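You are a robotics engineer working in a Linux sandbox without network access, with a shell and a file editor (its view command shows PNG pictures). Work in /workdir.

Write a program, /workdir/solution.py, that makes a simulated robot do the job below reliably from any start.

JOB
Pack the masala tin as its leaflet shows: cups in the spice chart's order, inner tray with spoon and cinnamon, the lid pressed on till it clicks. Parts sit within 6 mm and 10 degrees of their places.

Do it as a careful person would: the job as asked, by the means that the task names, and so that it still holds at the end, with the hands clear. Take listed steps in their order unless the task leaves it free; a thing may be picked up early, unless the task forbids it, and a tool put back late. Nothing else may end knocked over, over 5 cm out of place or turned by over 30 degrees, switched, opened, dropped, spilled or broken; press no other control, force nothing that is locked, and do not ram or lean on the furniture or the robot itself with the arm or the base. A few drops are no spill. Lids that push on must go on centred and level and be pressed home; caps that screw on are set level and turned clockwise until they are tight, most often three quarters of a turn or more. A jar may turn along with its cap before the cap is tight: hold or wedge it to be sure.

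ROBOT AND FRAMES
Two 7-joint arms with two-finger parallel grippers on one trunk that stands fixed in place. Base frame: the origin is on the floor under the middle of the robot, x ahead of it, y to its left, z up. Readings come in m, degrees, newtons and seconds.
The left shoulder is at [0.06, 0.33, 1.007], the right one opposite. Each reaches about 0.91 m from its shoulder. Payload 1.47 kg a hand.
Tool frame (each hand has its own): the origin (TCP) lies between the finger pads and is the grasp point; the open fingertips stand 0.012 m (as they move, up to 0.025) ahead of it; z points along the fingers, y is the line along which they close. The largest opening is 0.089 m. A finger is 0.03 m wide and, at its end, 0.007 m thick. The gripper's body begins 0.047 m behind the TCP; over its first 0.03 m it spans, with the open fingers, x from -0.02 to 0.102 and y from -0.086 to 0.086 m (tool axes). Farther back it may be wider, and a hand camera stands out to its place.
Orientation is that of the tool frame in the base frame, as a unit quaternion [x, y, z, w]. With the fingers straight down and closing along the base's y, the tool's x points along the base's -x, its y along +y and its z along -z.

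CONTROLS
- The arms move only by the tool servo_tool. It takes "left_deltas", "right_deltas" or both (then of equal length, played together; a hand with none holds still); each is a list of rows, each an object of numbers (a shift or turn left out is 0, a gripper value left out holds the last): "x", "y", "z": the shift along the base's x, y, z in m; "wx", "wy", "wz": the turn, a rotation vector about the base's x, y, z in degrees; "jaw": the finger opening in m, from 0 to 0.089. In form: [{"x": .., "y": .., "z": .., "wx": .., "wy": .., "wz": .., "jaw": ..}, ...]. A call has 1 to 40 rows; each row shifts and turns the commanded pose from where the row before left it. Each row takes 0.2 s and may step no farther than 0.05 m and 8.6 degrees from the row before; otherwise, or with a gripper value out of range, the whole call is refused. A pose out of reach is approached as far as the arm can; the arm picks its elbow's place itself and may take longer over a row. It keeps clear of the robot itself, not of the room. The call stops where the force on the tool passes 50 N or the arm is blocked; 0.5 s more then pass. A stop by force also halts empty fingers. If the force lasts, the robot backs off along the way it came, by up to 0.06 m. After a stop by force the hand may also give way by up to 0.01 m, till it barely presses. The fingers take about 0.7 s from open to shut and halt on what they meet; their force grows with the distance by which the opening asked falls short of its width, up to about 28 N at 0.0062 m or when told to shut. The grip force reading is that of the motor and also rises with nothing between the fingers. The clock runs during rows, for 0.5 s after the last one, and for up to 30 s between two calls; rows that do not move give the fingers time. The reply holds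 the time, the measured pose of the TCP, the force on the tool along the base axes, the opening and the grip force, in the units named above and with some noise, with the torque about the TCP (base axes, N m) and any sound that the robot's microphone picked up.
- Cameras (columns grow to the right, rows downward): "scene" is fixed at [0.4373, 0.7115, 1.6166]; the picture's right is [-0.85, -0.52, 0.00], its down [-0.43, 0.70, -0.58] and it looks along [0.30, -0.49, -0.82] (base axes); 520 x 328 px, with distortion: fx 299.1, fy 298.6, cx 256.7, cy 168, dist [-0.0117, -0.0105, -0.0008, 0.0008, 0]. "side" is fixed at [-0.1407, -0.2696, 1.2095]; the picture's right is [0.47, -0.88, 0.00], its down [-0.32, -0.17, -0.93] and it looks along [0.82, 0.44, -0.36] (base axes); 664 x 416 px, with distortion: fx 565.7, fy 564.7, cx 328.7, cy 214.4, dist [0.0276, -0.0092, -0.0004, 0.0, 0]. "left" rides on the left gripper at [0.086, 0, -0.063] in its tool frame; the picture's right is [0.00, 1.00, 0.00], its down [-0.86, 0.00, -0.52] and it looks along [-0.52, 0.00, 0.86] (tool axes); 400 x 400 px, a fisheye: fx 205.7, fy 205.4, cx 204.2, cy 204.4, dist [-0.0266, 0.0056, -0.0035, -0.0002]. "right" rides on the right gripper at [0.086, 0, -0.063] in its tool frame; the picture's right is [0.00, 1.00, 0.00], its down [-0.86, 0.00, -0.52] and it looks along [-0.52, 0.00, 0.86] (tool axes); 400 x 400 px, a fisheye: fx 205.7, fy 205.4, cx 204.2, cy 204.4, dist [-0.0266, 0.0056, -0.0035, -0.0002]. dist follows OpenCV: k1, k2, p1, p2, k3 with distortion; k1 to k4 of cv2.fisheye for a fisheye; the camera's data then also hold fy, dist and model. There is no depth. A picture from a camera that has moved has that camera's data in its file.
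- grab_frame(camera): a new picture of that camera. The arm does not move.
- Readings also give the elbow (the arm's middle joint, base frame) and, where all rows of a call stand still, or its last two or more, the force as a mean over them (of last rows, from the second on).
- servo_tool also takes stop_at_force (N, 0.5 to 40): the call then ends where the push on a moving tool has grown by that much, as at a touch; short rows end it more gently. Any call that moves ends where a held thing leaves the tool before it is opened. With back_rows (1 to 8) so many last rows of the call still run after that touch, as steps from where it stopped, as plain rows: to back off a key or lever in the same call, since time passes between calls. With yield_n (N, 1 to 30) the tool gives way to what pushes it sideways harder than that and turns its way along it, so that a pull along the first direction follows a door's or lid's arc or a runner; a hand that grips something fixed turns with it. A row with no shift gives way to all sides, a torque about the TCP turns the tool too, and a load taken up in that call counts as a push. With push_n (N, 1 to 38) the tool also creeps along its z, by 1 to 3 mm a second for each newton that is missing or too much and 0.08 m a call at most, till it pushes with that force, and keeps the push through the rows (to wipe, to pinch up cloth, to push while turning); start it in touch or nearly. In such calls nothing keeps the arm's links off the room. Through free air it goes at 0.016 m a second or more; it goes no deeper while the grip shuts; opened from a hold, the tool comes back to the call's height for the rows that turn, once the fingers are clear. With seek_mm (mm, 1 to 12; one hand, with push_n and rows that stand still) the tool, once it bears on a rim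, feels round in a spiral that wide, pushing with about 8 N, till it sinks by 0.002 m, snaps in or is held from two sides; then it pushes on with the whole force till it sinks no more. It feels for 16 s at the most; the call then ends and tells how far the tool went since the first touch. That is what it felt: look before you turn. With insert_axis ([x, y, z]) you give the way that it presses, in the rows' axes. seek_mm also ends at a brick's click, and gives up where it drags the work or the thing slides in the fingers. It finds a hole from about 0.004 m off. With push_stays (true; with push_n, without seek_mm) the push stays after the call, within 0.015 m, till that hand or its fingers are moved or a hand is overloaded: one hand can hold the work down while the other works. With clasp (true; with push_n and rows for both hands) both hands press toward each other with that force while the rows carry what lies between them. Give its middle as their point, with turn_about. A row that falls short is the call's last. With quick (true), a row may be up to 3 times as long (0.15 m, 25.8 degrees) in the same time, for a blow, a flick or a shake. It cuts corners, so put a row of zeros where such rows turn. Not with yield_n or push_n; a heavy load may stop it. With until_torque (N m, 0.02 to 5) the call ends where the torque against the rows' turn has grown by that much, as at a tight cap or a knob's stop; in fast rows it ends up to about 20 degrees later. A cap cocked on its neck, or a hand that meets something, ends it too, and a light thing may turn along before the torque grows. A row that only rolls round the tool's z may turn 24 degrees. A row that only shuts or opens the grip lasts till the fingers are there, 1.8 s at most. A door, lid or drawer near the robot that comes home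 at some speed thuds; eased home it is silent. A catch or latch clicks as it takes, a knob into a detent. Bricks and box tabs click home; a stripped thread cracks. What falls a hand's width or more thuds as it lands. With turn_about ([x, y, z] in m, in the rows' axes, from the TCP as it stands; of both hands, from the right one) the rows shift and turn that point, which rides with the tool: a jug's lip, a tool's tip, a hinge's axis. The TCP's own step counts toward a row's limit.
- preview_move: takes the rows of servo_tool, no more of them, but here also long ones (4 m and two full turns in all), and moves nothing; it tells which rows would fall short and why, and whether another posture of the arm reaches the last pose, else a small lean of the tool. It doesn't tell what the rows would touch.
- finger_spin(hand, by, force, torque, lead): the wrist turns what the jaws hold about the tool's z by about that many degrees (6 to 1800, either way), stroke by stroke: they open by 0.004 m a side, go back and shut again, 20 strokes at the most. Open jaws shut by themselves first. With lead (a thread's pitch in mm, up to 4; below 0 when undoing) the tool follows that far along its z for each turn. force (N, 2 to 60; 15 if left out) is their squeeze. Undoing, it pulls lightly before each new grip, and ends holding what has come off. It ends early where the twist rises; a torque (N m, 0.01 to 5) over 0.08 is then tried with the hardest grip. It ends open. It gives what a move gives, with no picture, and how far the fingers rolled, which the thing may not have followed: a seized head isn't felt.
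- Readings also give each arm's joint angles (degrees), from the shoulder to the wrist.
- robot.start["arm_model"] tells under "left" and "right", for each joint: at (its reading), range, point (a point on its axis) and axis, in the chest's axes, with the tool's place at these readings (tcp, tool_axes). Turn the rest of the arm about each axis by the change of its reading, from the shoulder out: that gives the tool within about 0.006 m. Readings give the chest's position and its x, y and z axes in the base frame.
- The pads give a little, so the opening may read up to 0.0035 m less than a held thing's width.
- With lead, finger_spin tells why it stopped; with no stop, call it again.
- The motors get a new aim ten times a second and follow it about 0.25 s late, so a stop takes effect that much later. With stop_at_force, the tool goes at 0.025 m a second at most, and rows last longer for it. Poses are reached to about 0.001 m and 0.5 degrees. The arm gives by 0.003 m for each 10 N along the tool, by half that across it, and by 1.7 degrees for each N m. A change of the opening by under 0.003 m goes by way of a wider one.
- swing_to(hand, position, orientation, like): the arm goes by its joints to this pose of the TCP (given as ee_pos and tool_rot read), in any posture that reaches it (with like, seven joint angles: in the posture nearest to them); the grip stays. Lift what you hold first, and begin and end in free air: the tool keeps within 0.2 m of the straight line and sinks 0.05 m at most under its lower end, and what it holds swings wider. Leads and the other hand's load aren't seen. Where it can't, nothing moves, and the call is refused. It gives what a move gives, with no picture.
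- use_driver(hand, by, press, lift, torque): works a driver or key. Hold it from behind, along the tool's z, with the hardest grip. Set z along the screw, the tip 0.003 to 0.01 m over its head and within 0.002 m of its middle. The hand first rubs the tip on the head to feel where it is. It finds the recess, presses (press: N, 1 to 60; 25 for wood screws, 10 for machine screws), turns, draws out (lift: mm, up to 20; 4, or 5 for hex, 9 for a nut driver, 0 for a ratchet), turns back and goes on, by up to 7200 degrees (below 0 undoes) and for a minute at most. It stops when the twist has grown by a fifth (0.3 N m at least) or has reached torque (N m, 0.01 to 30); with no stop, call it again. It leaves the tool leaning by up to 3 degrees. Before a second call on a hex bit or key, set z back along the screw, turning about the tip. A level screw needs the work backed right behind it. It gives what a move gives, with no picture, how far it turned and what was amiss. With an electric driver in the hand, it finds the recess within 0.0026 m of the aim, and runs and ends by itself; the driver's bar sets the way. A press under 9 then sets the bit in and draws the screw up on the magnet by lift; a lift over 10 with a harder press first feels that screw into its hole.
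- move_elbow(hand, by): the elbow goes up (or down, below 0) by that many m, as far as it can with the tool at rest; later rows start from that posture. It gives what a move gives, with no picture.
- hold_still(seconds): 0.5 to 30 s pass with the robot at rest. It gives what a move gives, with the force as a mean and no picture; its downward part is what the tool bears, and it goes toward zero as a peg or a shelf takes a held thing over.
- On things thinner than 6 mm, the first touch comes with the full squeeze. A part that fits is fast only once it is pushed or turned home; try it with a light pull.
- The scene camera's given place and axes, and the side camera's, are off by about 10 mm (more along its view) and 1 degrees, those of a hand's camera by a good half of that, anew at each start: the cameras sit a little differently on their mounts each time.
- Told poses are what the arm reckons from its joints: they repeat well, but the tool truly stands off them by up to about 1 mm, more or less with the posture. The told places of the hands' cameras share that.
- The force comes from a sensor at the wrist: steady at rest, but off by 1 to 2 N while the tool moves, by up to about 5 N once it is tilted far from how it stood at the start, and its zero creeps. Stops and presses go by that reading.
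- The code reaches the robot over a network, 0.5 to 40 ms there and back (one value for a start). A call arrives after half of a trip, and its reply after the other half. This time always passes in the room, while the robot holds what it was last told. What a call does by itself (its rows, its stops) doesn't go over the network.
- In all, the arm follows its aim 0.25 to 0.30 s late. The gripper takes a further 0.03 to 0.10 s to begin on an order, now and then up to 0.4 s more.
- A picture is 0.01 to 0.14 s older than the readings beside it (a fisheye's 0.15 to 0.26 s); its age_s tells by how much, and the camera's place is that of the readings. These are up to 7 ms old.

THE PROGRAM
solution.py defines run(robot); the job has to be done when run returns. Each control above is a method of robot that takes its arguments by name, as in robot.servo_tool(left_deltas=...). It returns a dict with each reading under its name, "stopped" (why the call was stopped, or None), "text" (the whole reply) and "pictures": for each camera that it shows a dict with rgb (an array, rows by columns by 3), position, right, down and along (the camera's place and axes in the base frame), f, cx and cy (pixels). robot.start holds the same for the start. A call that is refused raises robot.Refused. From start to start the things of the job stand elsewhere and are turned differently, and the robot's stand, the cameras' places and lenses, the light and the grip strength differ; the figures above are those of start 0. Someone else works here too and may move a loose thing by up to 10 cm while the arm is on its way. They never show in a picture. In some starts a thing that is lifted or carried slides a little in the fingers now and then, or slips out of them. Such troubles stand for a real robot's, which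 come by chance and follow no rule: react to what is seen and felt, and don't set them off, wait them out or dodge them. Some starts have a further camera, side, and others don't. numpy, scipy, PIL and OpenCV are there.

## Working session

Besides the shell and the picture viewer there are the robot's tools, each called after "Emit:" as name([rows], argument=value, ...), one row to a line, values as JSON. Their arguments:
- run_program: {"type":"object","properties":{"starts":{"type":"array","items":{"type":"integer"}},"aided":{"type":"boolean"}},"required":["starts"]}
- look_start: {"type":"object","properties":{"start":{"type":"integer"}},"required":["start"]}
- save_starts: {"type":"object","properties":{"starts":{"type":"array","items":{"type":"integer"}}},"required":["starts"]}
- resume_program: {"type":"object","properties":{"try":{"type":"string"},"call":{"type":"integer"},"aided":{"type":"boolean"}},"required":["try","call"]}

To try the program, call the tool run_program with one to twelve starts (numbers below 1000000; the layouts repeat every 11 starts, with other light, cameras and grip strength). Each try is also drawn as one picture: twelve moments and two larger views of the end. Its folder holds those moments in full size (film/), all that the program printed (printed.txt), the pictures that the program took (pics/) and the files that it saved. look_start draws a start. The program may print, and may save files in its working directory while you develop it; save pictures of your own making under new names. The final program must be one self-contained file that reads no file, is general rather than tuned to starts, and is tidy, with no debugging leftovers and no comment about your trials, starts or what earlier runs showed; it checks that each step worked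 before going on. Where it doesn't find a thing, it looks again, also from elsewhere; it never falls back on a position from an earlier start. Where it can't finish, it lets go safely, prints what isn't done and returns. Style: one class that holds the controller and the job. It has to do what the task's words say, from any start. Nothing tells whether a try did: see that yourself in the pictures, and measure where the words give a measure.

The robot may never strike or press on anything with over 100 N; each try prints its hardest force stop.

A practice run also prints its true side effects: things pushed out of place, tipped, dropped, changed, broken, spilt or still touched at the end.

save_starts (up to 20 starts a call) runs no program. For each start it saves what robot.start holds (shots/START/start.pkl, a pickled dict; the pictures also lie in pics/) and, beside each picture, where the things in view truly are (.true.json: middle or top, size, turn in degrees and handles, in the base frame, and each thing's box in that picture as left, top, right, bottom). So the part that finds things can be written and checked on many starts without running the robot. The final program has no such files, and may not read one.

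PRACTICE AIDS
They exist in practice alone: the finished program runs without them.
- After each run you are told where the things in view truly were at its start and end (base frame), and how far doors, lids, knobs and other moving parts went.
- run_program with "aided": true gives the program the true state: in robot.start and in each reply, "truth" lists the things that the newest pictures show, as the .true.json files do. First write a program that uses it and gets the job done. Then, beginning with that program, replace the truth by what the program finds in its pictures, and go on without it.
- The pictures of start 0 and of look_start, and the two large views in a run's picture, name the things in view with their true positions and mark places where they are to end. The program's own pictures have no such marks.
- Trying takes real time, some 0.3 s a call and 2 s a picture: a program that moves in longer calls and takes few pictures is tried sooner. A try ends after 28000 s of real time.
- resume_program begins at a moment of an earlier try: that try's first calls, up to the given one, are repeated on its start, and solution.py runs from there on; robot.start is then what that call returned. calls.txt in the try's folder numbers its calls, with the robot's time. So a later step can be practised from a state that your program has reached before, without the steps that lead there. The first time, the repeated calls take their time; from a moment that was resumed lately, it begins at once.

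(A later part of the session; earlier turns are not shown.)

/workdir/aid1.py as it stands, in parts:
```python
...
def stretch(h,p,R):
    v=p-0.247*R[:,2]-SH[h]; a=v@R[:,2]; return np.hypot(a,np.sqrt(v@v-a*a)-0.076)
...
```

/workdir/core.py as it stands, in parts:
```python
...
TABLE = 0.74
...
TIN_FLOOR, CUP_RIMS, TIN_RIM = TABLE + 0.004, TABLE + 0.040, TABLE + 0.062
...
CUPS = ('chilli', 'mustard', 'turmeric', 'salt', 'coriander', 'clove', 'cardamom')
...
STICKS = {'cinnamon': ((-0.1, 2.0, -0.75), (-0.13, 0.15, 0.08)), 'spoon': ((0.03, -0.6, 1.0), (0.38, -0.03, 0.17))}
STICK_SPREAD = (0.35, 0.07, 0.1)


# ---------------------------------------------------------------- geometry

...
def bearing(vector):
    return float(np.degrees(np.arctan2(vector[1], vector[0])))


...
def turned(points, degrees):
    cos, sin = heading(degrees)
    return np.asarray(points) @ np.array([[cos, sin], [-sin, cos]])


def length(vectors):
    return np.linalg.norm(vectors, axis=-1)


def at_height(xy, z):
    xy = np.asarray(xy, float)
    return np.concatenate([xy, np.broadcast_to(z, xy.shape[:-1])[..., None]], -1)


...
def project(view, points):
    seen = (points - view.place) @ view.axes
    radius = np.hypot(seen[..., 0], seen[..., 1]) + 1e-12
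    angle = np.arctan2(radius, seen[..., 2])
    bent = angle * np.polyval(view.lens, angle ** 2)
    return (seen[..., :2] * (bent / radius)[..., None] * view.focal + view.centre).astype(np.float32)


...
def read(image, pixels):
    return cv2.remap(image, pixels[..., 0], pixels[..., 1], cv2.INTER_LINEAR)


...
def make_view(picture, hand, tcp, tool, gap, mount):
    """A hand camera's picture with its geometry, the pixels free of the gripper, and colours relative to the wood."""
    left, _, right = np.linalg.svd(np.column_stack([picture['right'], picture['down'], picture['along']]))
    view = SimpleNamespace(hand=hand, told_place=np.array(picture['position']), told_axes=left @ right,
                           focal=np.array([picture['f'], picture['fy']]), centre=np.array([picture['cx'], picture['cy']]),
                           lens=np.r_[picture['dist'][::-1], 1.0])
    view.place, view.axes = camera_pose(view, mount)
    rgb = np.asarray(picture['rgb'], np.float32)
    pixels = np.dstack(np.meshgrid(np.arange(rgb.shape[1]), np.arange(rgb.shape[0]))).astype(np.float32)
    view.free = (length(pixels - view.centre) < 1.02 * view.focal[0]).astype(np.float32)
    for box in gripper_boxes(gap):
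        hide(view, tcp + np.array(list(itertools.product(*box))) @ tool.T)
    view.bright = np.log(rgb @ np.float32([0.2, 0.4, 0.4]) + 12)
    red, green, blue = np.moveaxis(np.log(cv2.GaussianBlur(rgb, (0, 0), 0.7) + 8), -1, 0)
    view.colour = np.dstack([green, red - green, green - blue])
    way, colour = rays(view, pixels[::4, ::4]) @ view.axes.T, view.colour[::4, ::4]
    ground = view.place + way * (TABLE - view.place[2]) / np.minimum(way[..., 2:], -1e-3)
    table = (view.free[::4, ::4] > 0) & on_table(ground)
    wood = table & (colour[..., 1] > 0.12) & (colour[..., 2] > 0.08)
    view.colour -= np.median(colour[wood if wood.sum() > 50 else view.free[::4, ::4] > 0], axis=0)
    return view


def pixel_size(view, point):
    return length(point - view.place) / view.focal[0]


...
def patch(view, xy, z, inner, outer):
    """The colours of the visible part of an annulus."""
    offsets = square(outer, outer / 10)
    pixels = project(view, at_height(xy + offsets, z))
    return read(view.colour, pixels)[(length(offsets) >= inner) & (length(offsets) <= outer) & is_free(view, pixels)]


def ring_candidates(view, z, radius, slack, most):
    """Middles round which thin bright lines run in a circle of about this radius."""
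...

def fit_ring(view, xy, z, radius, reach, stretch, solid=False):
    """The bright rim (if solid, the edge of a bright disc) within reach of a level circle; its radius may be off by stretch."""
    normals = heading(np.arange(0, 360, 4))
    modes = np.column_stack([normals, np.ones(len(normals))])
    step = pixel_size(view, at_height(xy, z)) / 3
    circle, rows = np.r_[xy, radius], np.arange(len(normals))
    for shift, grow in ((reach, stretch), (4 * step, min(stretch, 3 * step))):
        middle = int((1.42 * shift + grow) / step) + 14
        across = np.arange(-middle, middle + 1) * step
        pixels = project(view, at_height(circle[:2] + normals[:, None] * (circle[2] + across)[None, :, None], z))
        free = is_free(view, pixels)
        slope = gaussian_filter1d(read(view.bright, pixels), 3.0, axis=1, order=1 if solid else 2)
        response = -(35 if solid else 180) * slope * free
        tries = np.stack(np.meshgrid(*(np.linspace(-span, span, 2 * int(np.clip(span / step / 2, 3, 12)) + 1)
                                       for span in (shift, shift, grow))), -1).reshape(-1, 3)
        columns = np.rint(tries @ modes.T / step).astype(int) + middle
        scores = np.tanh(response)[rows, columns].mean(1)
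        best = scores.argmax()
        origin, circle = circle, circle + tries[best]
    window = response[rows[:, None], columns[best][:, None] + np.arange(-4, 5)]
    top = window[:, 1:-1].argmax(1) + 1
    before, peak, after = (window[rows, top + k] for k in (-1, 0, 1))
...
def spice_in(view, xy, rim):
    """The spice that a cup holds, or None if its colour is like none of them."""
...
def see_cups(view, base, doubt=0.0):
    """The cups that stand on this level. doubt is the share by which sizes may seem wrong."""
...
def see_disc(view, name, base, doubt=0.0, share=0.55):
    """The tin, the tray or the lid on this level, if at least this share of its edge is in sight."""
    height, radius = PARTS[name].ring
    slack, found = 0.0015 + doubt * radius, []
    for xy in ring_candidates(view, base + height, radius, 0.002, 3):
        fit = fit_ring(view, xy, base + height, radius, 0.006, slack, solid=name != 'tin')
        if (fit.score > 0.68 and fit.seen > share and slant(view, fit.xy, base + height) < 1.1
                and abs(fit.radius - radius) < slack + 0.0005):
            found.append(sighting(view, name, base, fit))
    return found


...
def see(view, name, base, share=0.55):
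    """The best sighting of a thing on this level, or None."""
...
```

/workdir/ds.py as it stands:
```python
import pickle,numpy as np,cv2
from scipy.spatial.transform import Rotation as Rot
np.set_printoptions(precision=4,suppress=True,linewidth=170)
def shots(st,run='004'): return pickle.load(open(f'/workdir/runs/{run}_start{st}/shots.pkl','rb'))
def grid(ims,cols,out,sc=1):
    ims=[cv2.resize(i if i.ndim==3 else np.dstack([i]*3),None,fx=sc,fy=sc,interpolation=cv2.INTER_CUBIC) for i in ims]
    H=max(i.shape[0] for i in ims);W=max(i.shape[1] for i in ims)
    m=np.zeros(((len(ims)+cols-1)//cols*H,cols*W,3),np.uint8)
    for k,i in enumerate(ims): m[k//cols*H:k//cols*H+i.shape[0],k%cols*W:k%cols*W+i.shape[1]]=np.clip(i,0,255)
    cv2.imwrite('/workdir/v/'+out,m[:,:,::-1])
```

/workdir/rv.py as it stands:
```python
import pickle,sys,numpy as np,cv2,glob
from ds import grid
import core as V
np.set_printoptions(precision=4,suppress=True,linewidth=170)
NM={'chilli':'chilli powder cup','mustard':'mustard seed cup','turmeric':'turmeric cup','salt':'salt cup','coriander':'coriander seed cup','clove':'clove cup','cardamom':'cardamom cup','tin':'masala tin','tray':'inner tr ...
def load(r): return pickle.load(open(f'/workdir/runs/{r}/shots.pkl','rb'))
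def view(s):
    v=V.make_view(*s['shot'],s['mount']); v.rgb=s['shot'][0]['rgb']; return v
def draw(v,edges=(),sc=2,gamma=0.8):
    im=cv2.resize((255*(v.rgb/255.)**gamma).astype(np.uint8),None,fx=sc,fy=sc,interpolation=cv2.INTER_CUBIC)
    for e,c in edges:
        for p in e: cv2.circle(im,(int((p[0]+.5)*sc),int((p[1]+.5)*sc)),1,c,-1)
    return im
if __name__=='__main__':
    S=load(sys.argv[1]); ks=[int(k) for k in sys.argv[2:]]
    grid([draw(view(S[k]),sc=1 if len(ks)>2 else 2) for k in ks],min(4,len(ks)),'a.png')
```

```bash
cd /workdir && python3 - <<'E'
import json,glob
f=sorted(glob.glob('shots/6/pics/*scene*.true.json'))
d=json.load(open(f[0])); th=d if isinstance(d,list) else d.get('things')
for t in th: print(t)
E
```

```text
{'name': 'masala tin', 'centre': [0.69, 0.134, 0.771], 'size': [0.18, 0.18, 0.062], 'yaw': -73.0, 'tilt': 0, 'foot_top_z': [0.74, 0.802], 'box': [250, 135, 306, 187]}
{'name': 'salt cup', 'centre': [0.594, -0.125, 0.758], 'size': [0.056, 0.054, 0.036], 'yaw': -105.0, 'tilt': 0, 'foot_top_z': [0.74, 0.776], 'box': [327, 121, 343, 137]}
{'name': 'turmeric cup', 'centre': [0.633, 0.415, 0.758], 'size': [0.056, 0.054, 0.036], 'yaw': -100.0, 'tilt': 0, 'foot_top_z': [0.74, 0.776], 'box': [234, 221, 255, 245]}
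{'name': 'mustard seed cup', 'centre': [0.555, 0.303, 0.758], 'size': [0.056, 0.054, 0.036], 'yaw': -79.0, 'tilt': 0, 'foot_top_z': [0.74, 0.776], 'box': [280, 205, 299, 227]}
{'name': 'chilli powder cup', 'centre': [0.573, -0.04, 0.758], 'size': [0.056, 0.054, 0.036], 'yaw': -81.0, 'tilt': 0, 'foot_top_z': [0.74, 0.776], 'box': [323, 136, 339, 153]}
{'name': 'cardamom cup', 'centre': [0.586, 0.555, 0.758], 'size': [0.056, 0.054, 0.036], 'yaw': -64.0, 'tilt': 0, 'foot_top_z': [0.74, 0.776], 'box': [218, 270, 241, 297]}
{'name': 'clove cup', 'centre': [0.581, -0.249, 0.758], 'size': [0.056, 0.054, 0.036], 'yaw': -61.0, 'tilt': 0, 'foot_top_z': [0.74, 0.776], 'box': [343, 105, 358, 120]}
{'name': 'coriander seed cup', 'centre': [0.691, 0.578, 0.758], 'size': [0.056, 0.054, 0.036], 'yaw': -65.0, 'tilt': 0, 'foot_top_z': [0.74, 0.776], 'box': [178, 257, 202, 283]}
{'name': 'inner tray', 'centre': [0.774, 0.376, 0.749], 'size': [0.17, 0.17, 0.019], 'yaw': -95.0, 'tilt': 0, 'foot_top_z': [0.74, 0.759], 'box': [184, 182, 242, 230]}
{'name': 'spice spoon', 'centre': [0.727, -0.233, 0.745], 'size': [0.026, 0.076, 0.011], 'yaw': -102.0, 'tilt': 0, 'foot_top_z': [0.74, 0.751], 'box': [306, 101, 322, 111]}
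{'name': 'cinnamon stick', 'centre': [0.703, -0.325, 0.746], 'size': [0.023, 0.074, 0.012], 'yaw': -89.0, 'tilt': 0, 'foot_top_z': [0.74, 0.752], 'box': [319, 91, 338, 101]}
{'name': 'masala tin lid', 'centre': [0.775, -0.09, 0.759], 'size': [0.187, 0.187, 0.038], 'yaw': -90.0, 'tilt': 0, 'foot_top_z': [0.74, 0.778], 'box': [262, 105, 311, 138]}
```

```bash
cd /workdir && ls runs/010_start6/pics; python3 - <<'E'
import cv2
a=cv2.imread('runs/010_start6/pics/000_scene.png'); b=cv2.imread('runs/010_start6/pics/000_side.png'); print(a.shape,b.shape)
E
```

```text
000_left.json
000_left.png
000_right.json
000_right.png
000_scene.json
000_scene.png
000_side.json
000_side.png
(328, 520, 3) (416, 664, 3)
```

View /workdir/runs/010_start6/pics/000_side.png

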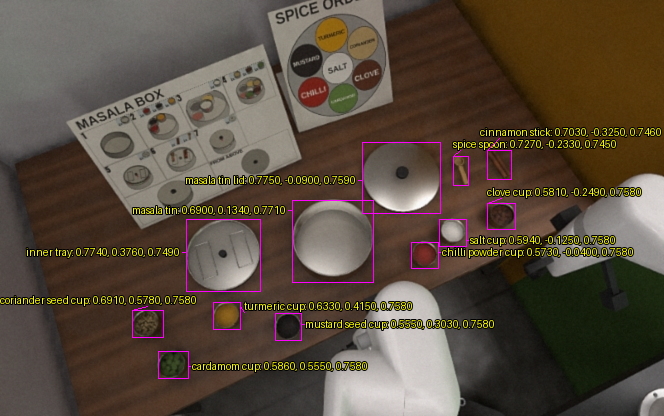

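```bash
cd /workdir && python3 - <<'E'
from rv import *
from core import *
ims=[]
for r in ('009_start6','009_start3'):
    S=load(r)
    for k in (2,3,4,10,12):
        s=S[k]; v=view(s); c=np.array(s['T']['tin']['centre'])
        p=project(v,c[None,None])[0,0]; h=int(0.11/pixel_size(v,c))
        M=np.float32([[190/h,0,190-p[0]*190/h],[0,190/h,190-p[1]*190/h]])
        ims.append(cv2.warpAffine((255*(v.rgb/255.)**0.7).astype(np.uint8),M,(380,380),flags=cv2.INTER_CUBIC))
grid(ims,5,'a.png')
E
```

```text
(no output)
```

View /workdir/v/a.png

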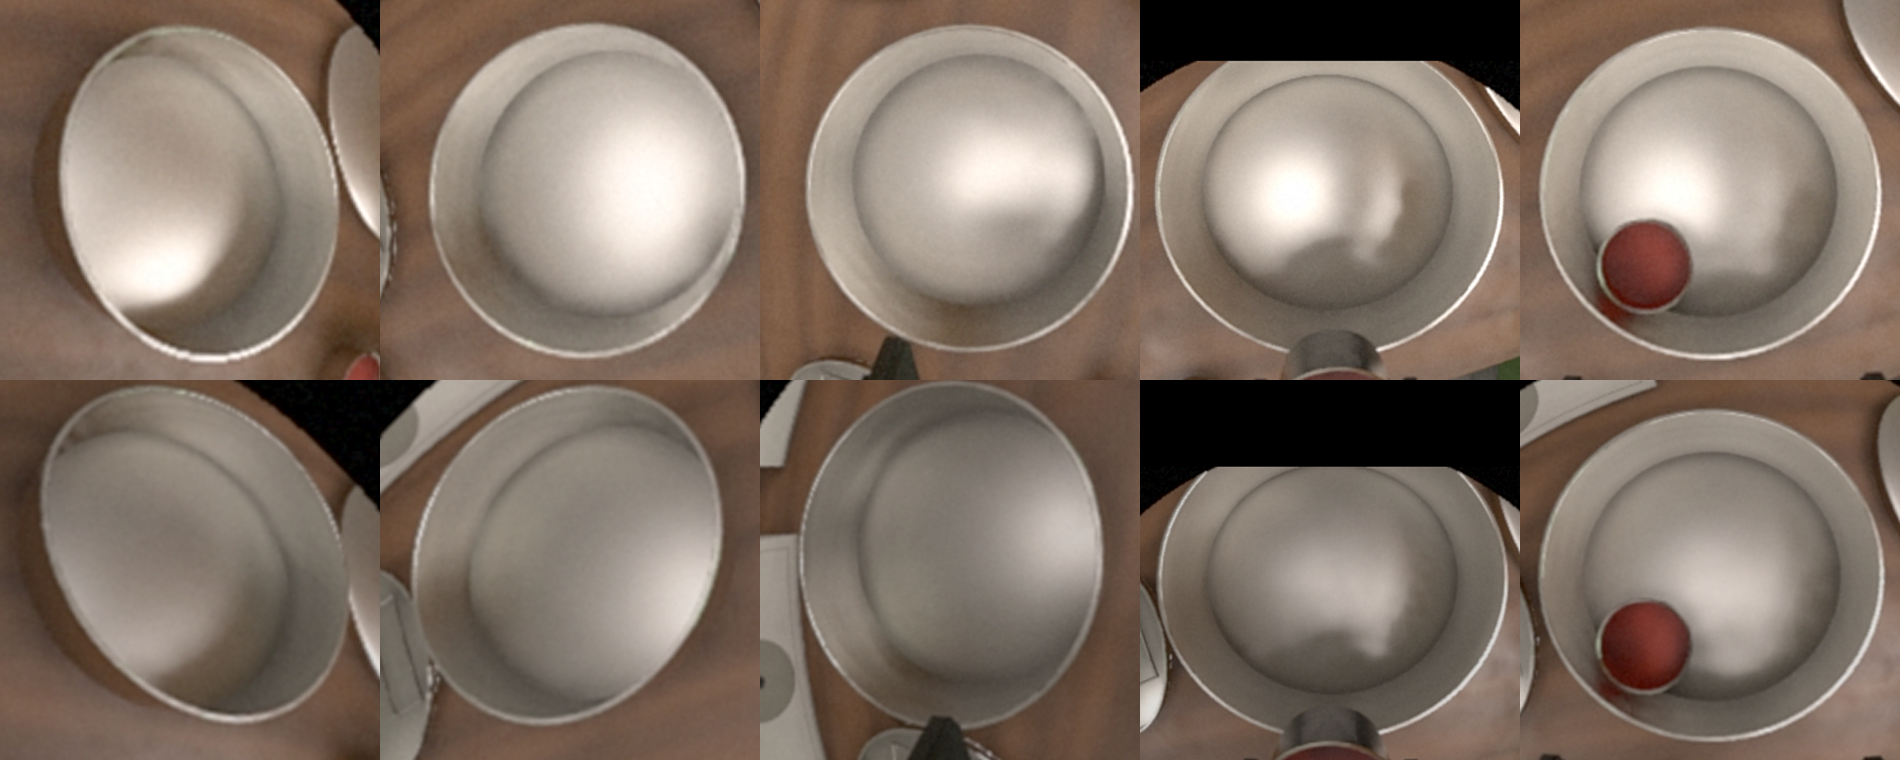

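```bash
cd /workdir && grep -n "" runs/009_start6/log.txt | awk -F'[][ ]' '$2>=158 && $2<=207' | cut -c1-200; for r in 0 1 3 4 6 7; do grep "hold tray\|hold lid" runs/009_start$r/log.txt | head -2| cut -c1-150; done; grep -h "hold lid" runs/009_start*/log.txt | cut -c1-150
```

```text
47:[158 t330] CHECK cardamom #37  s0.90 [-0.1  0. ] yaw 0 true [-1.  0.] 0.762 0 9.0 tinerr [-0.8 -0.4]
48:[158 t330] PICK tray left yaw 0 tilt 4 room 101 [0.773, 0.376]
49:[160 t333] !! the tray lies otherwise than planned for
50:[160 t333] PICK tray left yaw -6 tilt 4 room 102 [0.773, 0.376]
51:[169 t350]   hold tray #40 s0.99 flat [-0.5 -0.7] 3d [-1.8 -0.8 -1.5] true [-1.6  0.  -2.1] 1 gap 0.0176
52:[169 t350]     tinfit s0.97 seen 0.40 err [-1.8 -0.6] known [-0.8 -0.4]
53:[171 t353]   stop row 14 (left hand): F was asked; the commanded pose now lies /22  [0.6864, 0.1324, 0.8249] [1.2, 0.4, -1.3] gap 0.0176 foot 0.7933
54:[175 t361]   hold tray #41 s0.69 flat [-4.3 -2.1] 3d [-4.2 -2.1  0.1] true [-2.4  0.4 -1.6] 7 gap 0.0176
55:[175 t361]     tinfit s0.97 seen 0.40 err [-1.8 -0.2] known [-0.4  0.3]
56:[178 t364]   stop row 13 (left hand): F was asked; the commanded pose now lies /22  [0.6849, 0.1327, 0.8271] [2.3, 0.6, -0.7] gap 0.0176 foot 0.7955
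57:[182 t372]   hold tray #42 s0.62 flat [-2.1 -1.2] 3d [-4.2 -1.5 -2.4] true [-2.8 -0.3 -1. ] 8 gap 0.0176
58:[182 t372]     tinfit s0.97 seen 0.40 err [0.2 0.1] known [-1.4  0.4]
59:[184 t374]   stop row 14 (left hand): F was asked; the commanded pose now lies /22  [0.6866, 0.1319, 0.8251] [-0.4, 0.0, 0.5] gap 0.0176 foot 0.7935
60:[184 t378] !! the tray does not go in
61:[184 t378] PUTDOWN
62:[187 t382]   stop row 22 (left hand): F was asked; the commanded pose now lies /22  [0.6179, 0.3194, 0.7726] [-0.3, 0.0, -0.1] gap 0.0176 foot 0.7410
63:[189 t391] PICK tray left yaw 0 tilt 0 room 44 [0.62, 0.319]
64:[191 t392] !! the tray lies otherwise than planned for
65:[191 t392] PICK tray left yaw -10 tilt 0 room 42 [0.617, 0.319]
66:[195 t397]   stop row 16 (left hand): F was asked; the commanded pose now lies /16  [0.6177, 0.3181, 0.7716] [-0.2, 0.0, 1.1] gap 0.0356 
67:[200 t409]   hold tray #45 s0.94 flat [ 1.4 -0.2] 3d [-0.3 -0.4 -1.8] true [-0.2 -0.6 -1.8] 0 gap 0.0176
68:[200 t409]     tinfit s0.96 seen 0.33 err [-2.   0.9] known [0.1 0.1]
69:[202 t411]   stop row 21 (left hand): F was asked; the commanded pose now lies /22  [0.6869, 0.1325, 0.8121] [-0.2, -0.2, 0.0] gap 0.0176 foot 0.7815
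70:[207 t422] CHECK tray #46  s0.95 [ 0.2 -0. ] yaw 2 true [0. 0.] 0.789 0 0.0 tinerr [-0.   0.1]
71:[207 t422] PICK cinnamon right yaw 1 tilt 0 room 38 [0.704, -0.325]
[171 t349]   hold tray #40 s0.95 flat [-0.6  0.8] 3d [-0.5  0.8  0.1] true [ 1.  -0.5  0.2] 1 gap 0.0177
[173 t351]   hold tray #41 s0.95 flat [-0.5  0.7] 3d [-0.4  0.7  0.1] true [ 1.  -0.7 -0.7] 1 gap 0.0177
[167 t339]   hold tray #41 s0.97 flat [-0.1 -0.5] 3d [ 0.6 -0.5  0.9] true [0.6 0.3 0. ] 1 gap 0.0178
[252 t524]   hold lid #56 s0.57 flat [ 2.1 -0.6] 3d [ 1.9 -0.6 -0.8] true [ 0.1 -0.3 -0.6] 0 gap 0.03
[205 t415]   hold tray #47 s0.92 flat [ 0.8 -0.6] 3d [ 0.  -0.6 -1. ] true [ 0.3 -0.4 -1.1] 0 gap 0.0176
[207 t417]   hold tray #48 s0.92 flat [ 0.6 -0.5] 3d [-0.2 -0.5 -1.1] true [ 0.7 -0.8 -1.6] 0 gap 0.0176
[177 t350]   hold tray #41 s0.99 flat [0.9 0.5] 3d [ 0.1  0.6 -0.8] true [ 0.9 -0.2 -1.6] 0 gap 0.0176
[247 t504]   hold lid #52 s0.61 flat [0.8 2. ] 3d [ 0.3  2.1 -2.1] true [ 0.8 -0.1 -0.5] 1 gap 0.0296
[169 t350]   hold tray #40 s0.99 flat [-0.5 -0.7] 3d [-1.8 -0.8 -1.5] true [-1.6  0.  -2.1] 1 gap 0.0176
[175 t361]   hold tray #41 s0.69 flat [-4.3 -2.1] 3d [-4.2 -2.1  0.1] true [-2.4  0.4 -1.6] 7 gap 0.0176
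[180 t354]   hold tray #43 s0.97 flat [ 0.3 -0.5] 3d [ 0.  -0.5 -0.4] true [ 1.2  0.  -0.2] 0 gap 0.0176
[262 t535]   hold lid #57 s0.55 flat [-0.6 -0.6] 3d [-0.6 -0.6 -0.1] true [-0.1  0.1  0.1] 0 gap 0.03
[252 t524]   hold lid #56 s0.57 flat [ 2.1 -0.6] 3d [ 1.9 -0.6 -0.8] true [ 0.1 -0.3 -0.6] 0 gap 0.03
[254 t526]   hold lid #57 s0.56 flat [ 1.8 -1. ] 3d [ 1.7 -1.  -0.5] true [ 0.1 -0.5 -0.8] 0 gap 0.03
[256 t528]   hold lid #58 s0.57 flat [ 1.3 -0.8] 3d [ 1.  -0.9 -1. ] true [-0.2 -0.1 -0.4] 0 gap 0.03
[247 t504]   hold lid #52 s0.61 flat [0.8 2. ] 3d [ 0.3  2.1 -2.1] true [ 0.8 -0.1 -0.5] 1 gap 0.0296
[274 t574]   hold lid #56 s0.67 flat [0.7 0. ] 3d [ 0.5  0.  -0.8] true [-0.   0.3  0.9] 0 gap 0.0295
[276 t575]   hold lid #57 s0.67 flat [ 0.3 -0.4] 3d [ 0.2 -0.4 -0.7] true [ 0.3 -0.   0. ] 0 gap 0.0295
[278 t577]   hold lid #58 s0.56 flat [ 1.3 -1.8] 3d [ 1.3 -1.8  0.4] true [ 0.3 -0.4  0.9] 0 gap 0.0295
[262 t535]   hold lid #57 s0.55 flat [-0.6 -0.6] 3d [-0.6 -0.6 -0.1] true [-0.1  0.1  0.1] 0 gap 0.03
[268 t550]   hold lid #58 s0.59 flat [-4.7  2.9] 3d [-3.5  2.9  1.6] true [-0.1 -0.2  1.8] 2 gap 0.03
```

```bash
cd /workdir && cat > crop.py <<'E'
from rv import *
from core import *
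def crop(s,name,half=0.055,n=300,gamma=0.8,c=None):
    v=view(s); c=np.array(s['T'][name]['centre']) if c is None else c
    p=project(v,c[None,None])[0,0]; h=half/pixel_size(v,c); k=n/2/h
    M=np.float32([[k,0,n/2-p[0]*k],[0,k,n/2-p[1]*k]])
    return cv2.warpAffine((255*(v.rgb/255.)**gamma).astype(np.uint8),M,(n,n),flags=cv2.INTER_CUBIC)
E
python3 - <<'E'
from crop import *
ims=[]
S=load('009_start7')
for k in (5,6,50,51,52,54): ims.append(crop(S[k],'spoon'))
S=load('009_start6')
for k in (5,6,51,52,53,54): ims.append(crop(S[k],'spoon'))
grid(ims,6,'a.png')
E
```

```text
(no output)
```

View /workdir/v/a.png

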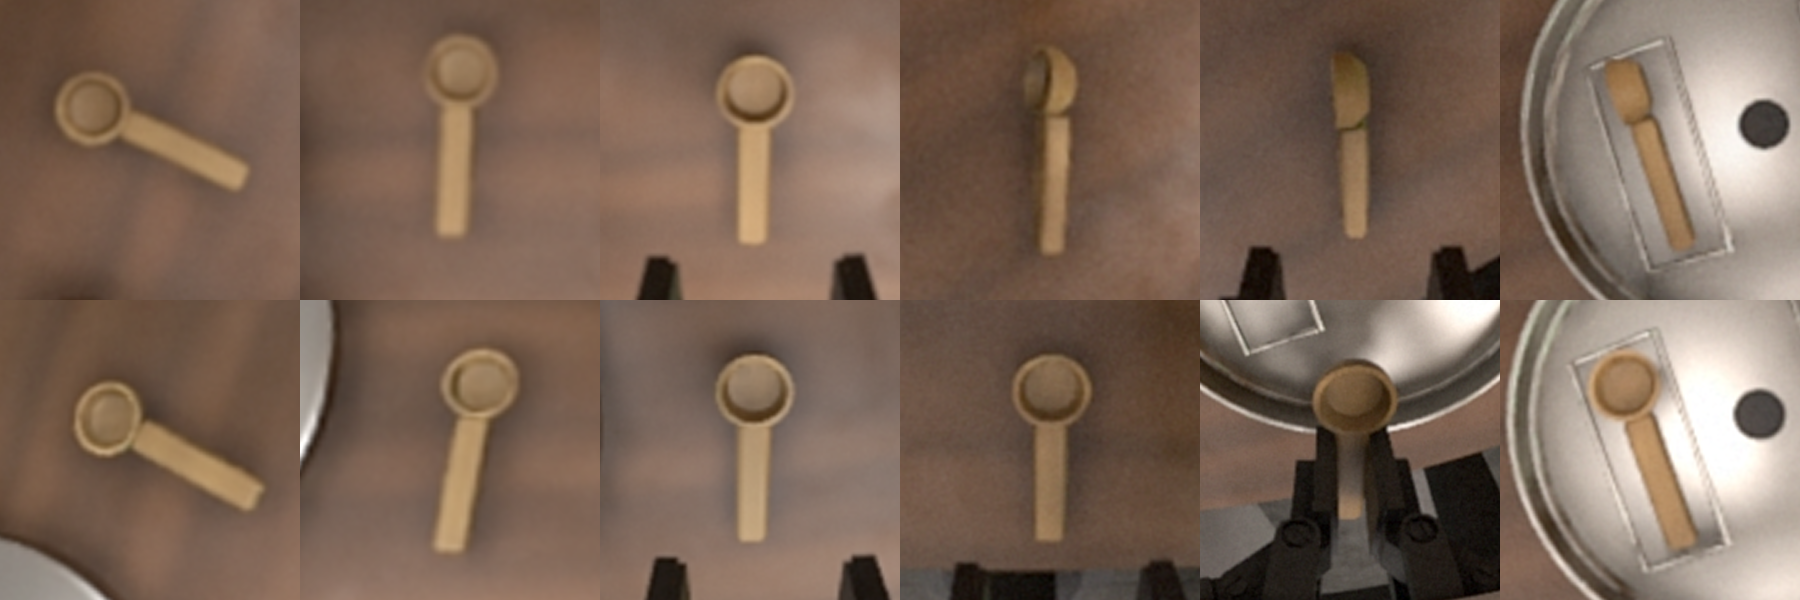

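```bash
cd /workdir && cat > e1.py <<'E'
from rv import *
from core import *
np.set_printoptions(precision=1,suppress=True)
import sys
for r in sys.argv[1:]:
    S=load(r); done=0
    for k,s in enumerate(S):
        w=s['where']
        if 'pick' in w and k+1<len(S) and S[k+1]['held'] and S[k+1]['held'][0] in('tray',) and done<3:
            done+=1
            v=view(s); t=see(v,'tray',TABLE); T=s['T']['tray']['centre']
            f=fit_ring(v,t.xy,TABLE+0.0115,0.085,0.002,0,solid=True)
            print(r,k,'err',(t.xy-T[:2])*1e3,'R %.1f'%(t.fit.radius*1e3),'s %.2f seen %.2f'%(t.fit.score,t.fit.seen),'fixedR',(f.xy-T[:2])*1e3,'cam',(v.place-T)*1e3)
E
OMP_NUM_THREADS=1 python3 e1.py 008_start2 009_start0 009_start1 009_start3 009_start4 009_start6 009_start7
```

```text
008_start2 43 err [-1.2  0.1] R 85.3 s 0.93 seen 0.82 fixedR [-0.9  0.2] cam [ 82.   -2.7 165.7]
009_start0 39 err [-2.1  0.8] R 85.3 s 0.96 seen 0.86 fixedR [-1.9  0.7] cam [ 79.4  -9.4 158.2]
009_start0 46 err [-2.1  0.9] R 85.4 s 0.97 seen 0.84 fixedR [-1.8  0.8] cam [ 80.4   1.6 158.9]
009_start0 53 err [-1.3  1.4] R 85.3 s 0.96 seen 0.84 fixedR [-1.1  1.4] cam [ 81.3   2.8 158.4]
009_start1 40 err [-0.6  0.6] R 85.3 s 0.97 seen 0.83 fixedR [-0.4  0.7] cam [ 78.5  18.3 172.3]
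009_start3 46 err [-1.1  0. ] R 85.2 s 0.99 seen 0.82 fixedR [-1.  -0.1] cam [ 69.8  -0.6 163.8]
009_start3 53 err [-0.1 -0. ] R 85.0 s 0.98 seen 0.81 fixedR [-0.1 -0. ] cam [ 70.5  -0.8 163.6]
009_start3 60 err [-0.3 -0.3] R 85.1 s 0.98 seen 0.82 fixedR [-0.3 -0.4] cam [ 71.1  -0.2 162.5]
009_start4 40 err [-0.3  0.6] R 85.5 s 0.95 seen 0.84 fixedR [0.2 0.5] cam [ 91.   -4.  167.3]
009_start6 39 err [-0.4  0. ] R 85.1 s 0.97 seen 0.83 fixedR [-0.3 -0. ] cam [ 81.   -0.4 171.7]
009_start6 44 err [-1.   0.1] R 85.2 s 0.96 seen 0.86 fixedR [-0.8  0. ] cam [ 86.9  -7.4 164.3]
009_start7 42 err [-0.5 -0.8] R 85.3 s 0.98 seen 0.82 fixedR [-0.3 -0.8] cam [ 77.3  -0.2 176.2]
```

```bash
cd /workdir && cat > e2.py <<'E'
from rv import *
from core import *
np.set_printoptions(precision=1,suppress=True)
import sys
res={}
for r in sys.argv[1:]:
    S=load(r)
    for k,s in enumerate(S):
        w=s['where']
        if 'check' in w and 'inspect' in w and s['T']['tray']['centre'][2]<0.76:
            v=view(s); t=see(v,'tin',TABLE,0.3); T=np.array(s['T']['tin']['centre'][:2])
            found={c.name:c for c in see_cups(v,TIN_FLOOR)}
            for n in CUPS:
                c=np.array(s['T'][n]['centre'])
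                if length(c[:2]-T)>0.08: continue
                if n not in found: print('miss',r,k,n); continue
                f=fit_ring(v,found[n].xy,TIN_FLOOR+0.0355,0.0269,0.002,0)
                res.setdefault(n,[]).append(np.r_[found[n].xy-t.xy-(c[:2]-T),f.xy-t.xy-(c[:2]-T),found[n].fit.radius,found[n].fit.score/1e2]*1e3)
for n,a in res.items():
    a=np.array(a); print(n,len(a),'mean',a.mean(0),'sd',a.std(0),'max',length(a[:,:2]).max().round(1),length(a[:,2:4]).max().round(1))
E
OMP_NUM_THREADS=1 python3 e2.py 008_start2 009_start0 009_start1 009_start3 009_start4 009_start6 009_start7
```

```text
miss 008_start2 42 salt
miss 009_start0 37 salt
miss 009_start1 38 salt
miss 009_start4 39 salt
miss 009_start7 20 turmeric
miss 009_start7 25 turmeric
miss 009_start7 31 turmeric
miss 009_start7 37 turmeric
miss 009_start7 41 turmeric
miss 009_start7 41 salt
chilli 49 mean [ 1.6 -1.   1.  -0.5 27.7  8.9] sd [0.7 0.7 0.5 0.7 0.4 0.5] max 3.6 3.6
mustard 42 mean [-10.2  -4.5 -10.2  -4.3  27.1   9.4] sd [45.9 18.4 45.9 18.4  0.3  1. ] max 240.4 240.4
turmeric 30 mean [-0.9  0.5 -0.5 -0.  28.   7.4] sd [0.4 0.7 0.7 0.8 0.3 0.7] max 2.5 2.3
salt 23 mean [-0.3  0.   0.2 -1.1 27.9  6.5] sd [0.6 0.6 0.5 1.5 0.5 0.6] max 2.0 3.3
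coriander 21 mean [ 0.2  0.3  0.3  0.1 27.2  7.6] sd [0.8 0.8 0.8 0.8 0.5 0.7] max 2.0 2.2
clove 14 mean [ 0.6  0.2  0.5  0.1 26.9  9.2] sd [0.4 0.8 0.5 0.7 0.3 0.4] max 1.6 1.5
cardamom 7 mean [ 0.6  0.1  0.6  0.1 26.8  9.1] sd [0.5 0.2 0.5 0.2 0.1 0.4] max 1.1 1.2
```

```bash
cd /workdir && python3 - <<'E'
from crop import *
ims=[]
for r,k in (('009_start7',41),('009_start4',39),('009_start0',37),('009_start3',20),('009_start6',37),('009_start1',38)):
    S=load(r); ims.append(crop(S[k],'tin',0.1,600,1.0))
grid(ims,3,'a.png')
E
```

```text
(no output)
```

View /workdir/v/a.png

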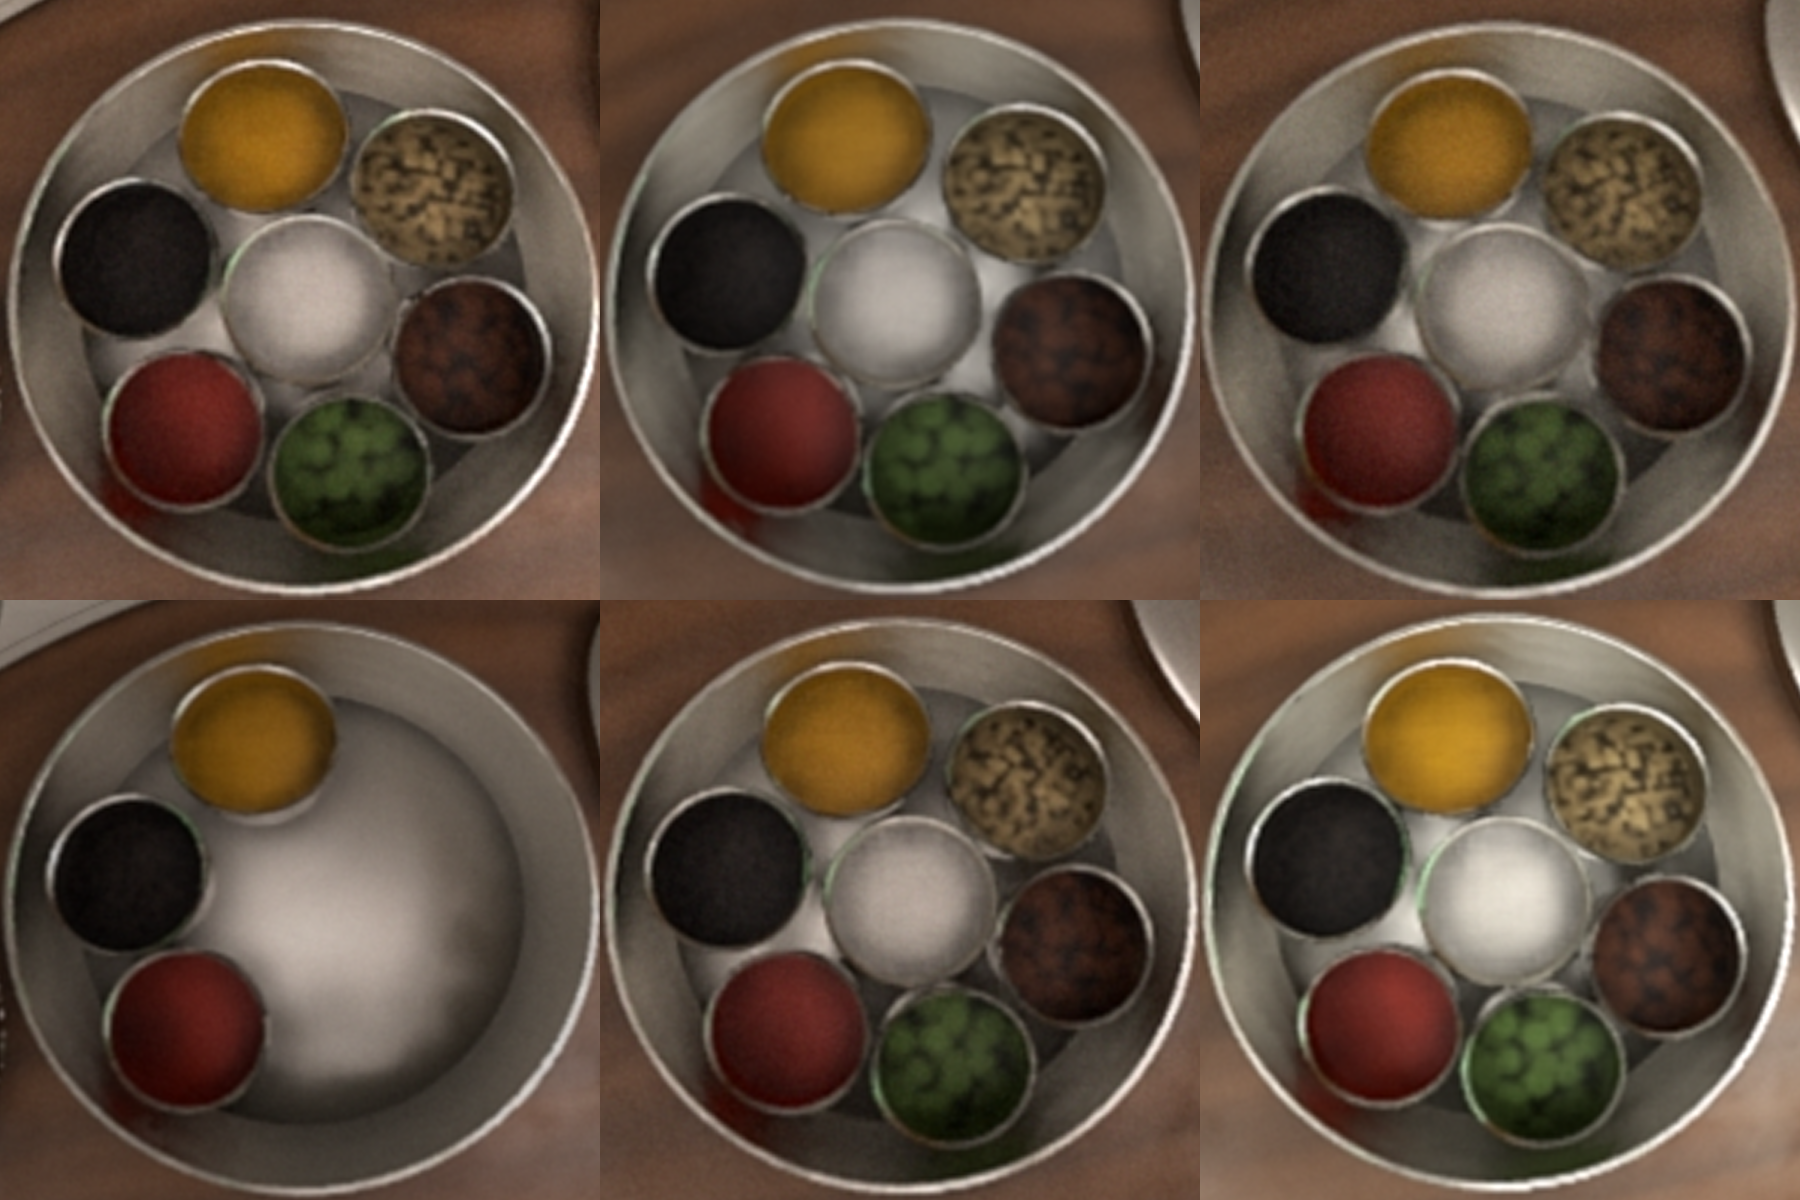

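```bash
cd /workdir && python3 - <<'E'
s=open('core.py').read()
s=s.replace('''def fit_ring(view, xy, z, radius, reach, stretch, solid=False):
    """The bright rim (if solid, the edge of a bright disc) within reach of a level circle; its radius may be off by stretch."""
''','''def fit_ring(view, xy, z, radius, reach, stretch, kind='rim'):
    """The edge of this kind within reach of a level circle; its radius may be off by stretch."""
    channel, order, gain = EDGES[kind]
''')
s=s.replace('''        slope = gaussian_filter1d(read(view.bright, pixels), 3.0, axis=1, order=1 if solid else 2)
        response = -(35 if solid else 180) * slope * free
''','''        response = gain * gaussian_filter1d(read(getattr(view, channel), pixels), 3.0, axis=1, order=order) * free
''')
s=s.replace("solid=True","kind='disc'").replace("solid=name != 'tin'","kind='rim' if name == 'tin' else 'disc'")
s=s.replace("STICK_SPREAD = (0.35, 0.07, 0.1)\n","""STICK_SPREAD = (0.35, 0.07, 0.1)
# Round edges: a thin bright rim, the border of a bright disc, the border of a spice. Channel, derivative and its gain.
EDGES = {'rim': ('bright', 2, -180), 'disc': ('bright', 1, -35), 'spice': ('blue', 1, 20)}
""")
s=s.replace("    view.colour = np.dstack([green, red - green, green - blue])\n","    view.blue = np.sqrt(rgb[..., 2] / 16)\n    view.colour = np.dstack([green, red - green, green - blue])\n")
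open('core.py','w').write(s)
E
cat > e3.py <<'E'
from rv import *
from core import *
np.set_printoptions(precision=1,suppress=True)
import sys
res={}
rng=np.random.default_rng(0)
for r in sys.argv[1:]:
    S=load(r)
    for k,s in enumerate(S):
        w=s['where']
        if 'check' in w and 'inspect' in w and s['T']['tray']['centre'][2]<0.76:
            v=view(s); t=see(v,'tin',TABLE,0.3); T=np.array(s['T']['tin']['centre'][:2])
            for n in CUPS:
                c=np.array(s['T'][n]['centre'])
                if length(c[:2]-T)>0.08: continue
                x0=c[:2]+rng.uniform(-.003,.003,2)
                f=fit_ring(v,x0,TIN_FLOOR+0.0355,0.0258,0.005,0.001,'spice') if n!='salt' else fit_ring(v,x0,TIN_FLOOR+0.0355,0.0272,0.005,0.0005)
                res.setdefault(('tin',n),[]).append(np.r_[f.xy-t.xy-(c[:2]-T),f.radius,f.score/1e2]*1e3)
        elif 'pick' in w and k+1<len(S) and S[k+1]['held'] and S[k+1]['held'][0] in CUPS:
            n=S[k+1]['held'][0]; v=view(s); c=np.array(s['T'][n]['centre']); o=see(v,n,TABLE)
            f=fit_ring(v,o.xy,TABLE+0.0355,0.0258,0.003,0.001,'spice')
            res.setdefault(('table',n),[]).append(np.r_[f.xy-c[:2],f.radius,f.score/1e2,o.xy-c[:2]]*1e3)
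        elif s['held'] and s['held'][0] in CUPS:
            n,foot,_=s['held']; v=view(s); c=np.array(s['T'][n]['centre'])-[0,0,0.018]; yaw=bearing(s['shot'][3][:,0])
            f=fit_ring(v,foot[:2],foot[2]+0.0355,0.0258,0.006,0.002,'spice')
            R=0.0259; p=v.place+R/f.radius*(at_height(f.xy,foot[2]+0.0355)-v.place)-[0,0,0.0355]
            res.setdefault(('held',n),[]).append(np.r_[turned((p-c)[:2],-yaw),(p-c)[2],f.radius,f.score/1e2,turned((c-foot)[:2],-yaw),(c-foot)[2]]*1e3)
for n,a in sorted(res.items()):
    a=np.array(a); print(n,len(a),'mean',a.mean(0),'sd',a.std(0),'max',length(a[:,:2]).max().round(1),'minscore',a[:,4 if n[0]=='held' else 3].min().round(1))
E
OMP_NUM_THREADS=1 python3 e3.py 008_start2 009_start0 009_start1 009_start3 009_start4 009_start6 009_start7
```

```text
('held', 'cardamom') 14 mean [-1.2 -0.1 -0.5 25.7  9.   0.2 -0.1 -0.2] sd [0.7 0.6 0.4 0.1 0.2 0.5 0.5 0.3] max 2.6 minscore 8.5
('held', 'chilli') 14 mean [-1.  -0.1 -0.4 25.8  8.9  0.6 -0.1  0.1] sd [0.6 0.5 0.5 0.2 0.2 0.7 0.3 0.4] max 2.0 minscore 8.5
('held', 'clove') 15 mean [-0.5  0.1 -0.2 25.8  9.4  0.3 -0.1 -0.2] sd [1.  0.6 0.5 0.2 0.2 0.7 0.6 0.5] max 2.5 minscore 9.1
('held', 'coriander') 14 mean [-0.8  0.   0.1 25.9  8.5  0.4 -0.3 -0.2] sd [0.8 0.5 0.3 0.1 0.5 0.5 0.4 0.4] max 3.0 minscore 7.2
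('held', 'mustard') 14 mean [-0.7  0.1 -0.6 25.7  9.6  0.1 -0.1 -0. ] sd [0.6 0.7 0.7 0.2 0.2 0.8 0.6 0.5] max 2.1 minscore 9.0
('held', 'salt') 14 mean [ 1.6  0.8  0.6 26.2  2.9  1.  -0.2  0.3] sd [5.7 0.9 4.1 1.2 0.4 0.7 0.5 0.5] max 10.7 minscore 2.2
('held', 'turmeric') 14 mean [-1.   0.1 -1.2 25.5  9.4  0.5 -0.2 -0.3] sd [0.8 0.7 0.7 0.2 0.2 0.7 0.5 0.7] max 2.7 minscore 9.0
('table', 'cardamom') 7 mean [-0.3 -0.3 25.6  9.4 -0.4 -0.3] sd [0.6 0.4 0.1 0.2 0.6 0.5] max 1.6 minscore 9.1
('table', 'chilli') 7 mean [-0.1  0.5 25.4  8.8 -0.2  0.7] sd [0.5 0.7 0.1 0.2 0.5 0.7] max 1.6 minscore 8.5
('table', 'clove') 8 mean [-0.2  0.2 25.4  9.4 -0.2  0.2] sd [0.6 0.5 0.1 0.3 0.6 0.5] max 1.3 minscore 8.9
('table', 'coriander') 7 mean [-0.5 -0.1 25.6  9.2 -0.5 -0.1] sd [0.5 0.6 0.1 0.3 0.5 0.6] max 1.8 minscore 8.8
('table', 'mustard') 7 mean [ 0.1 -0.  25.4  9.7  0.1 -0. ] sd [0.6 0.5 0.1 0.1 0.6 0.5] max 1.3 minscore 9.5
('table', 'salt') 7 mean [-0.2  0.9 25.7  2.6 -0.4  1.2] sd [0.4 0.6 0.1 0.6 0.3 0.5] max 1.9 minscore 1.3
('table', 'turmeric') 7 mean [-0.1 -0.1 25.3  9.3 -0.4 -0. ] sd [0.7 0.6 0.1 0.3 0.7 0.6] max 1.9 minscore 8.9
('tin', 'cardamom') 7 mean [ 0.8  0.1 25.3  9.2] sd [0.5 0.2 0.1 0.2] max 1.4 minscore 8.9
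('tin', 'chilli') 49 mean [ 1.2 -0.8 25.7  9.4] sd [0.5 0.7 0.3 0.3] max 3.1 minscore 8.7
('tin', 'clove') 14 mean [ 0.6  0.3 25.4  9.5] sd [0.5 0.6 0.2 0.2] max 1.5 minscore 9.3
('tin', 'coriander') 21 mean [-0.   0.6 25.9  8.2] sd [0.7 0.6 0.4 0.8] max 1.7 minscore 6.5
('tin', 'mustard') 42 mean [-0.1 -0.3 25.7  9.8] sd [0.4 0.5 0.2 0.1] max 1.4 minscore 9.6
('tin', 'salt') 28 mean [-0.2 -0.1 27.8  6.1] sd [0.6 0.8 0.6 0.9] max 2.2 minscore 4.0
('tin', 'turmeric') 35 mean [-0.7  0.2 26.   9.5] sd [0.6 0.6 0.3 0.2] max 2.5 minscore 9.0
```

```bash
cd /workdir && grep -B2 -A4 "not where" runs/009_start1/log.txt | cut -c1-200; python3 - <<'E'
from crop import *
ims=[]
S=load('009_start3'); 
for k,s in enumerate(S):
    if s['call'] in(76,80):
        v=view(s); print(k,s['where']); ims.append(draw(v,sc=1)); ims.append(crop(s,'salt',0.05,400))
        rim=TABLE+.0355
        for xy in ring_candidates(v,rim,0.0269,0.001,12):
            if length(xy-s['T']['salt']['centre'][:2])<0.01:
                for kind,R in(('rim',.0269),('disc',.0276)):
                    f=fit_ring(v,xy,rim,R,0.003,0.002,kind); print(kind,f.xy-s['T']['salt']['centre'][:2],f.radius,f.score,f.seen,spice_in(v,f.xy,rim))
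                c=patch(v,xy,rim-.009,0,.013); print(np.median(c,axis=0),c[:,0].std(),np.median(patch(v,xy,rim,.032,.042),axis=0))
S=load('009_start1')
for k,s in enumerate(S):
    if 'search' in s['where'] and k>40:
        print(k,s['call']); 
        for j in (k-1,k): ims.append(draw(view(S[j]),sc=1)); ims.append(crop(S[j],'cinnamon',0.05,400))
        break
grid(ims,4,'a.png')
E
```

```text
[185 t380] PICK cinnamon left yaw 0 tilt 0 room 36 [0.56, -0.041]
[188 t386]   ~moved cinnamon [0.75, -0.306, 0.746] -> [0.558, -0.041, 0.746] yaw -105.0 -90.0 tilt 0
[188 t386] !! the cinnamon is not where it was
[188 t386] SEARCH cinnamon
[190 t390] PICK cinnamon left yaw 1 tilt 0 room 36 [0.558, -0.04]
[199 t409]     tinfit s0.95 seen 0.52 err [-0.2  0.3] known [0.6 0.7]
[201 t411]   stop row 20 (left hand): F was asked; the commanded pose now lies /21  [0.7034, 0.1091, 0.8123] [0.3, -0.5, 0.2] gap 0.0233 foot 0.7858
21 ['advance', 'advance', 'pick', 'pick', 'look', 'look']
rim [-0.0008  0.    ] 0.02683982044826722 0.6728758215904236 1.0 salt
disc [-0.001   0.0002] 0.028064611277221544 0.5435019731521606 1.0 salt
[ 0.6848 -0.2397 -0.0909] 0.058767203 [ 0.1549 -0.0361 -0.0356]
22 ['advance', 'advance', 'search', 'search', 'look', 'look']
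rim [-0.0035 -0.0006] 0.02786900018378425 0.44622352719306946 1.0 salt
disc [0.0007 0.0009] 0.025485266447209852 0.792494535446167 1.0 salt
[ 1.1084 -0.2564 -0.1861] 0.03992218 [ 0.3164 -0.0731 -0.0982]
45 190
```

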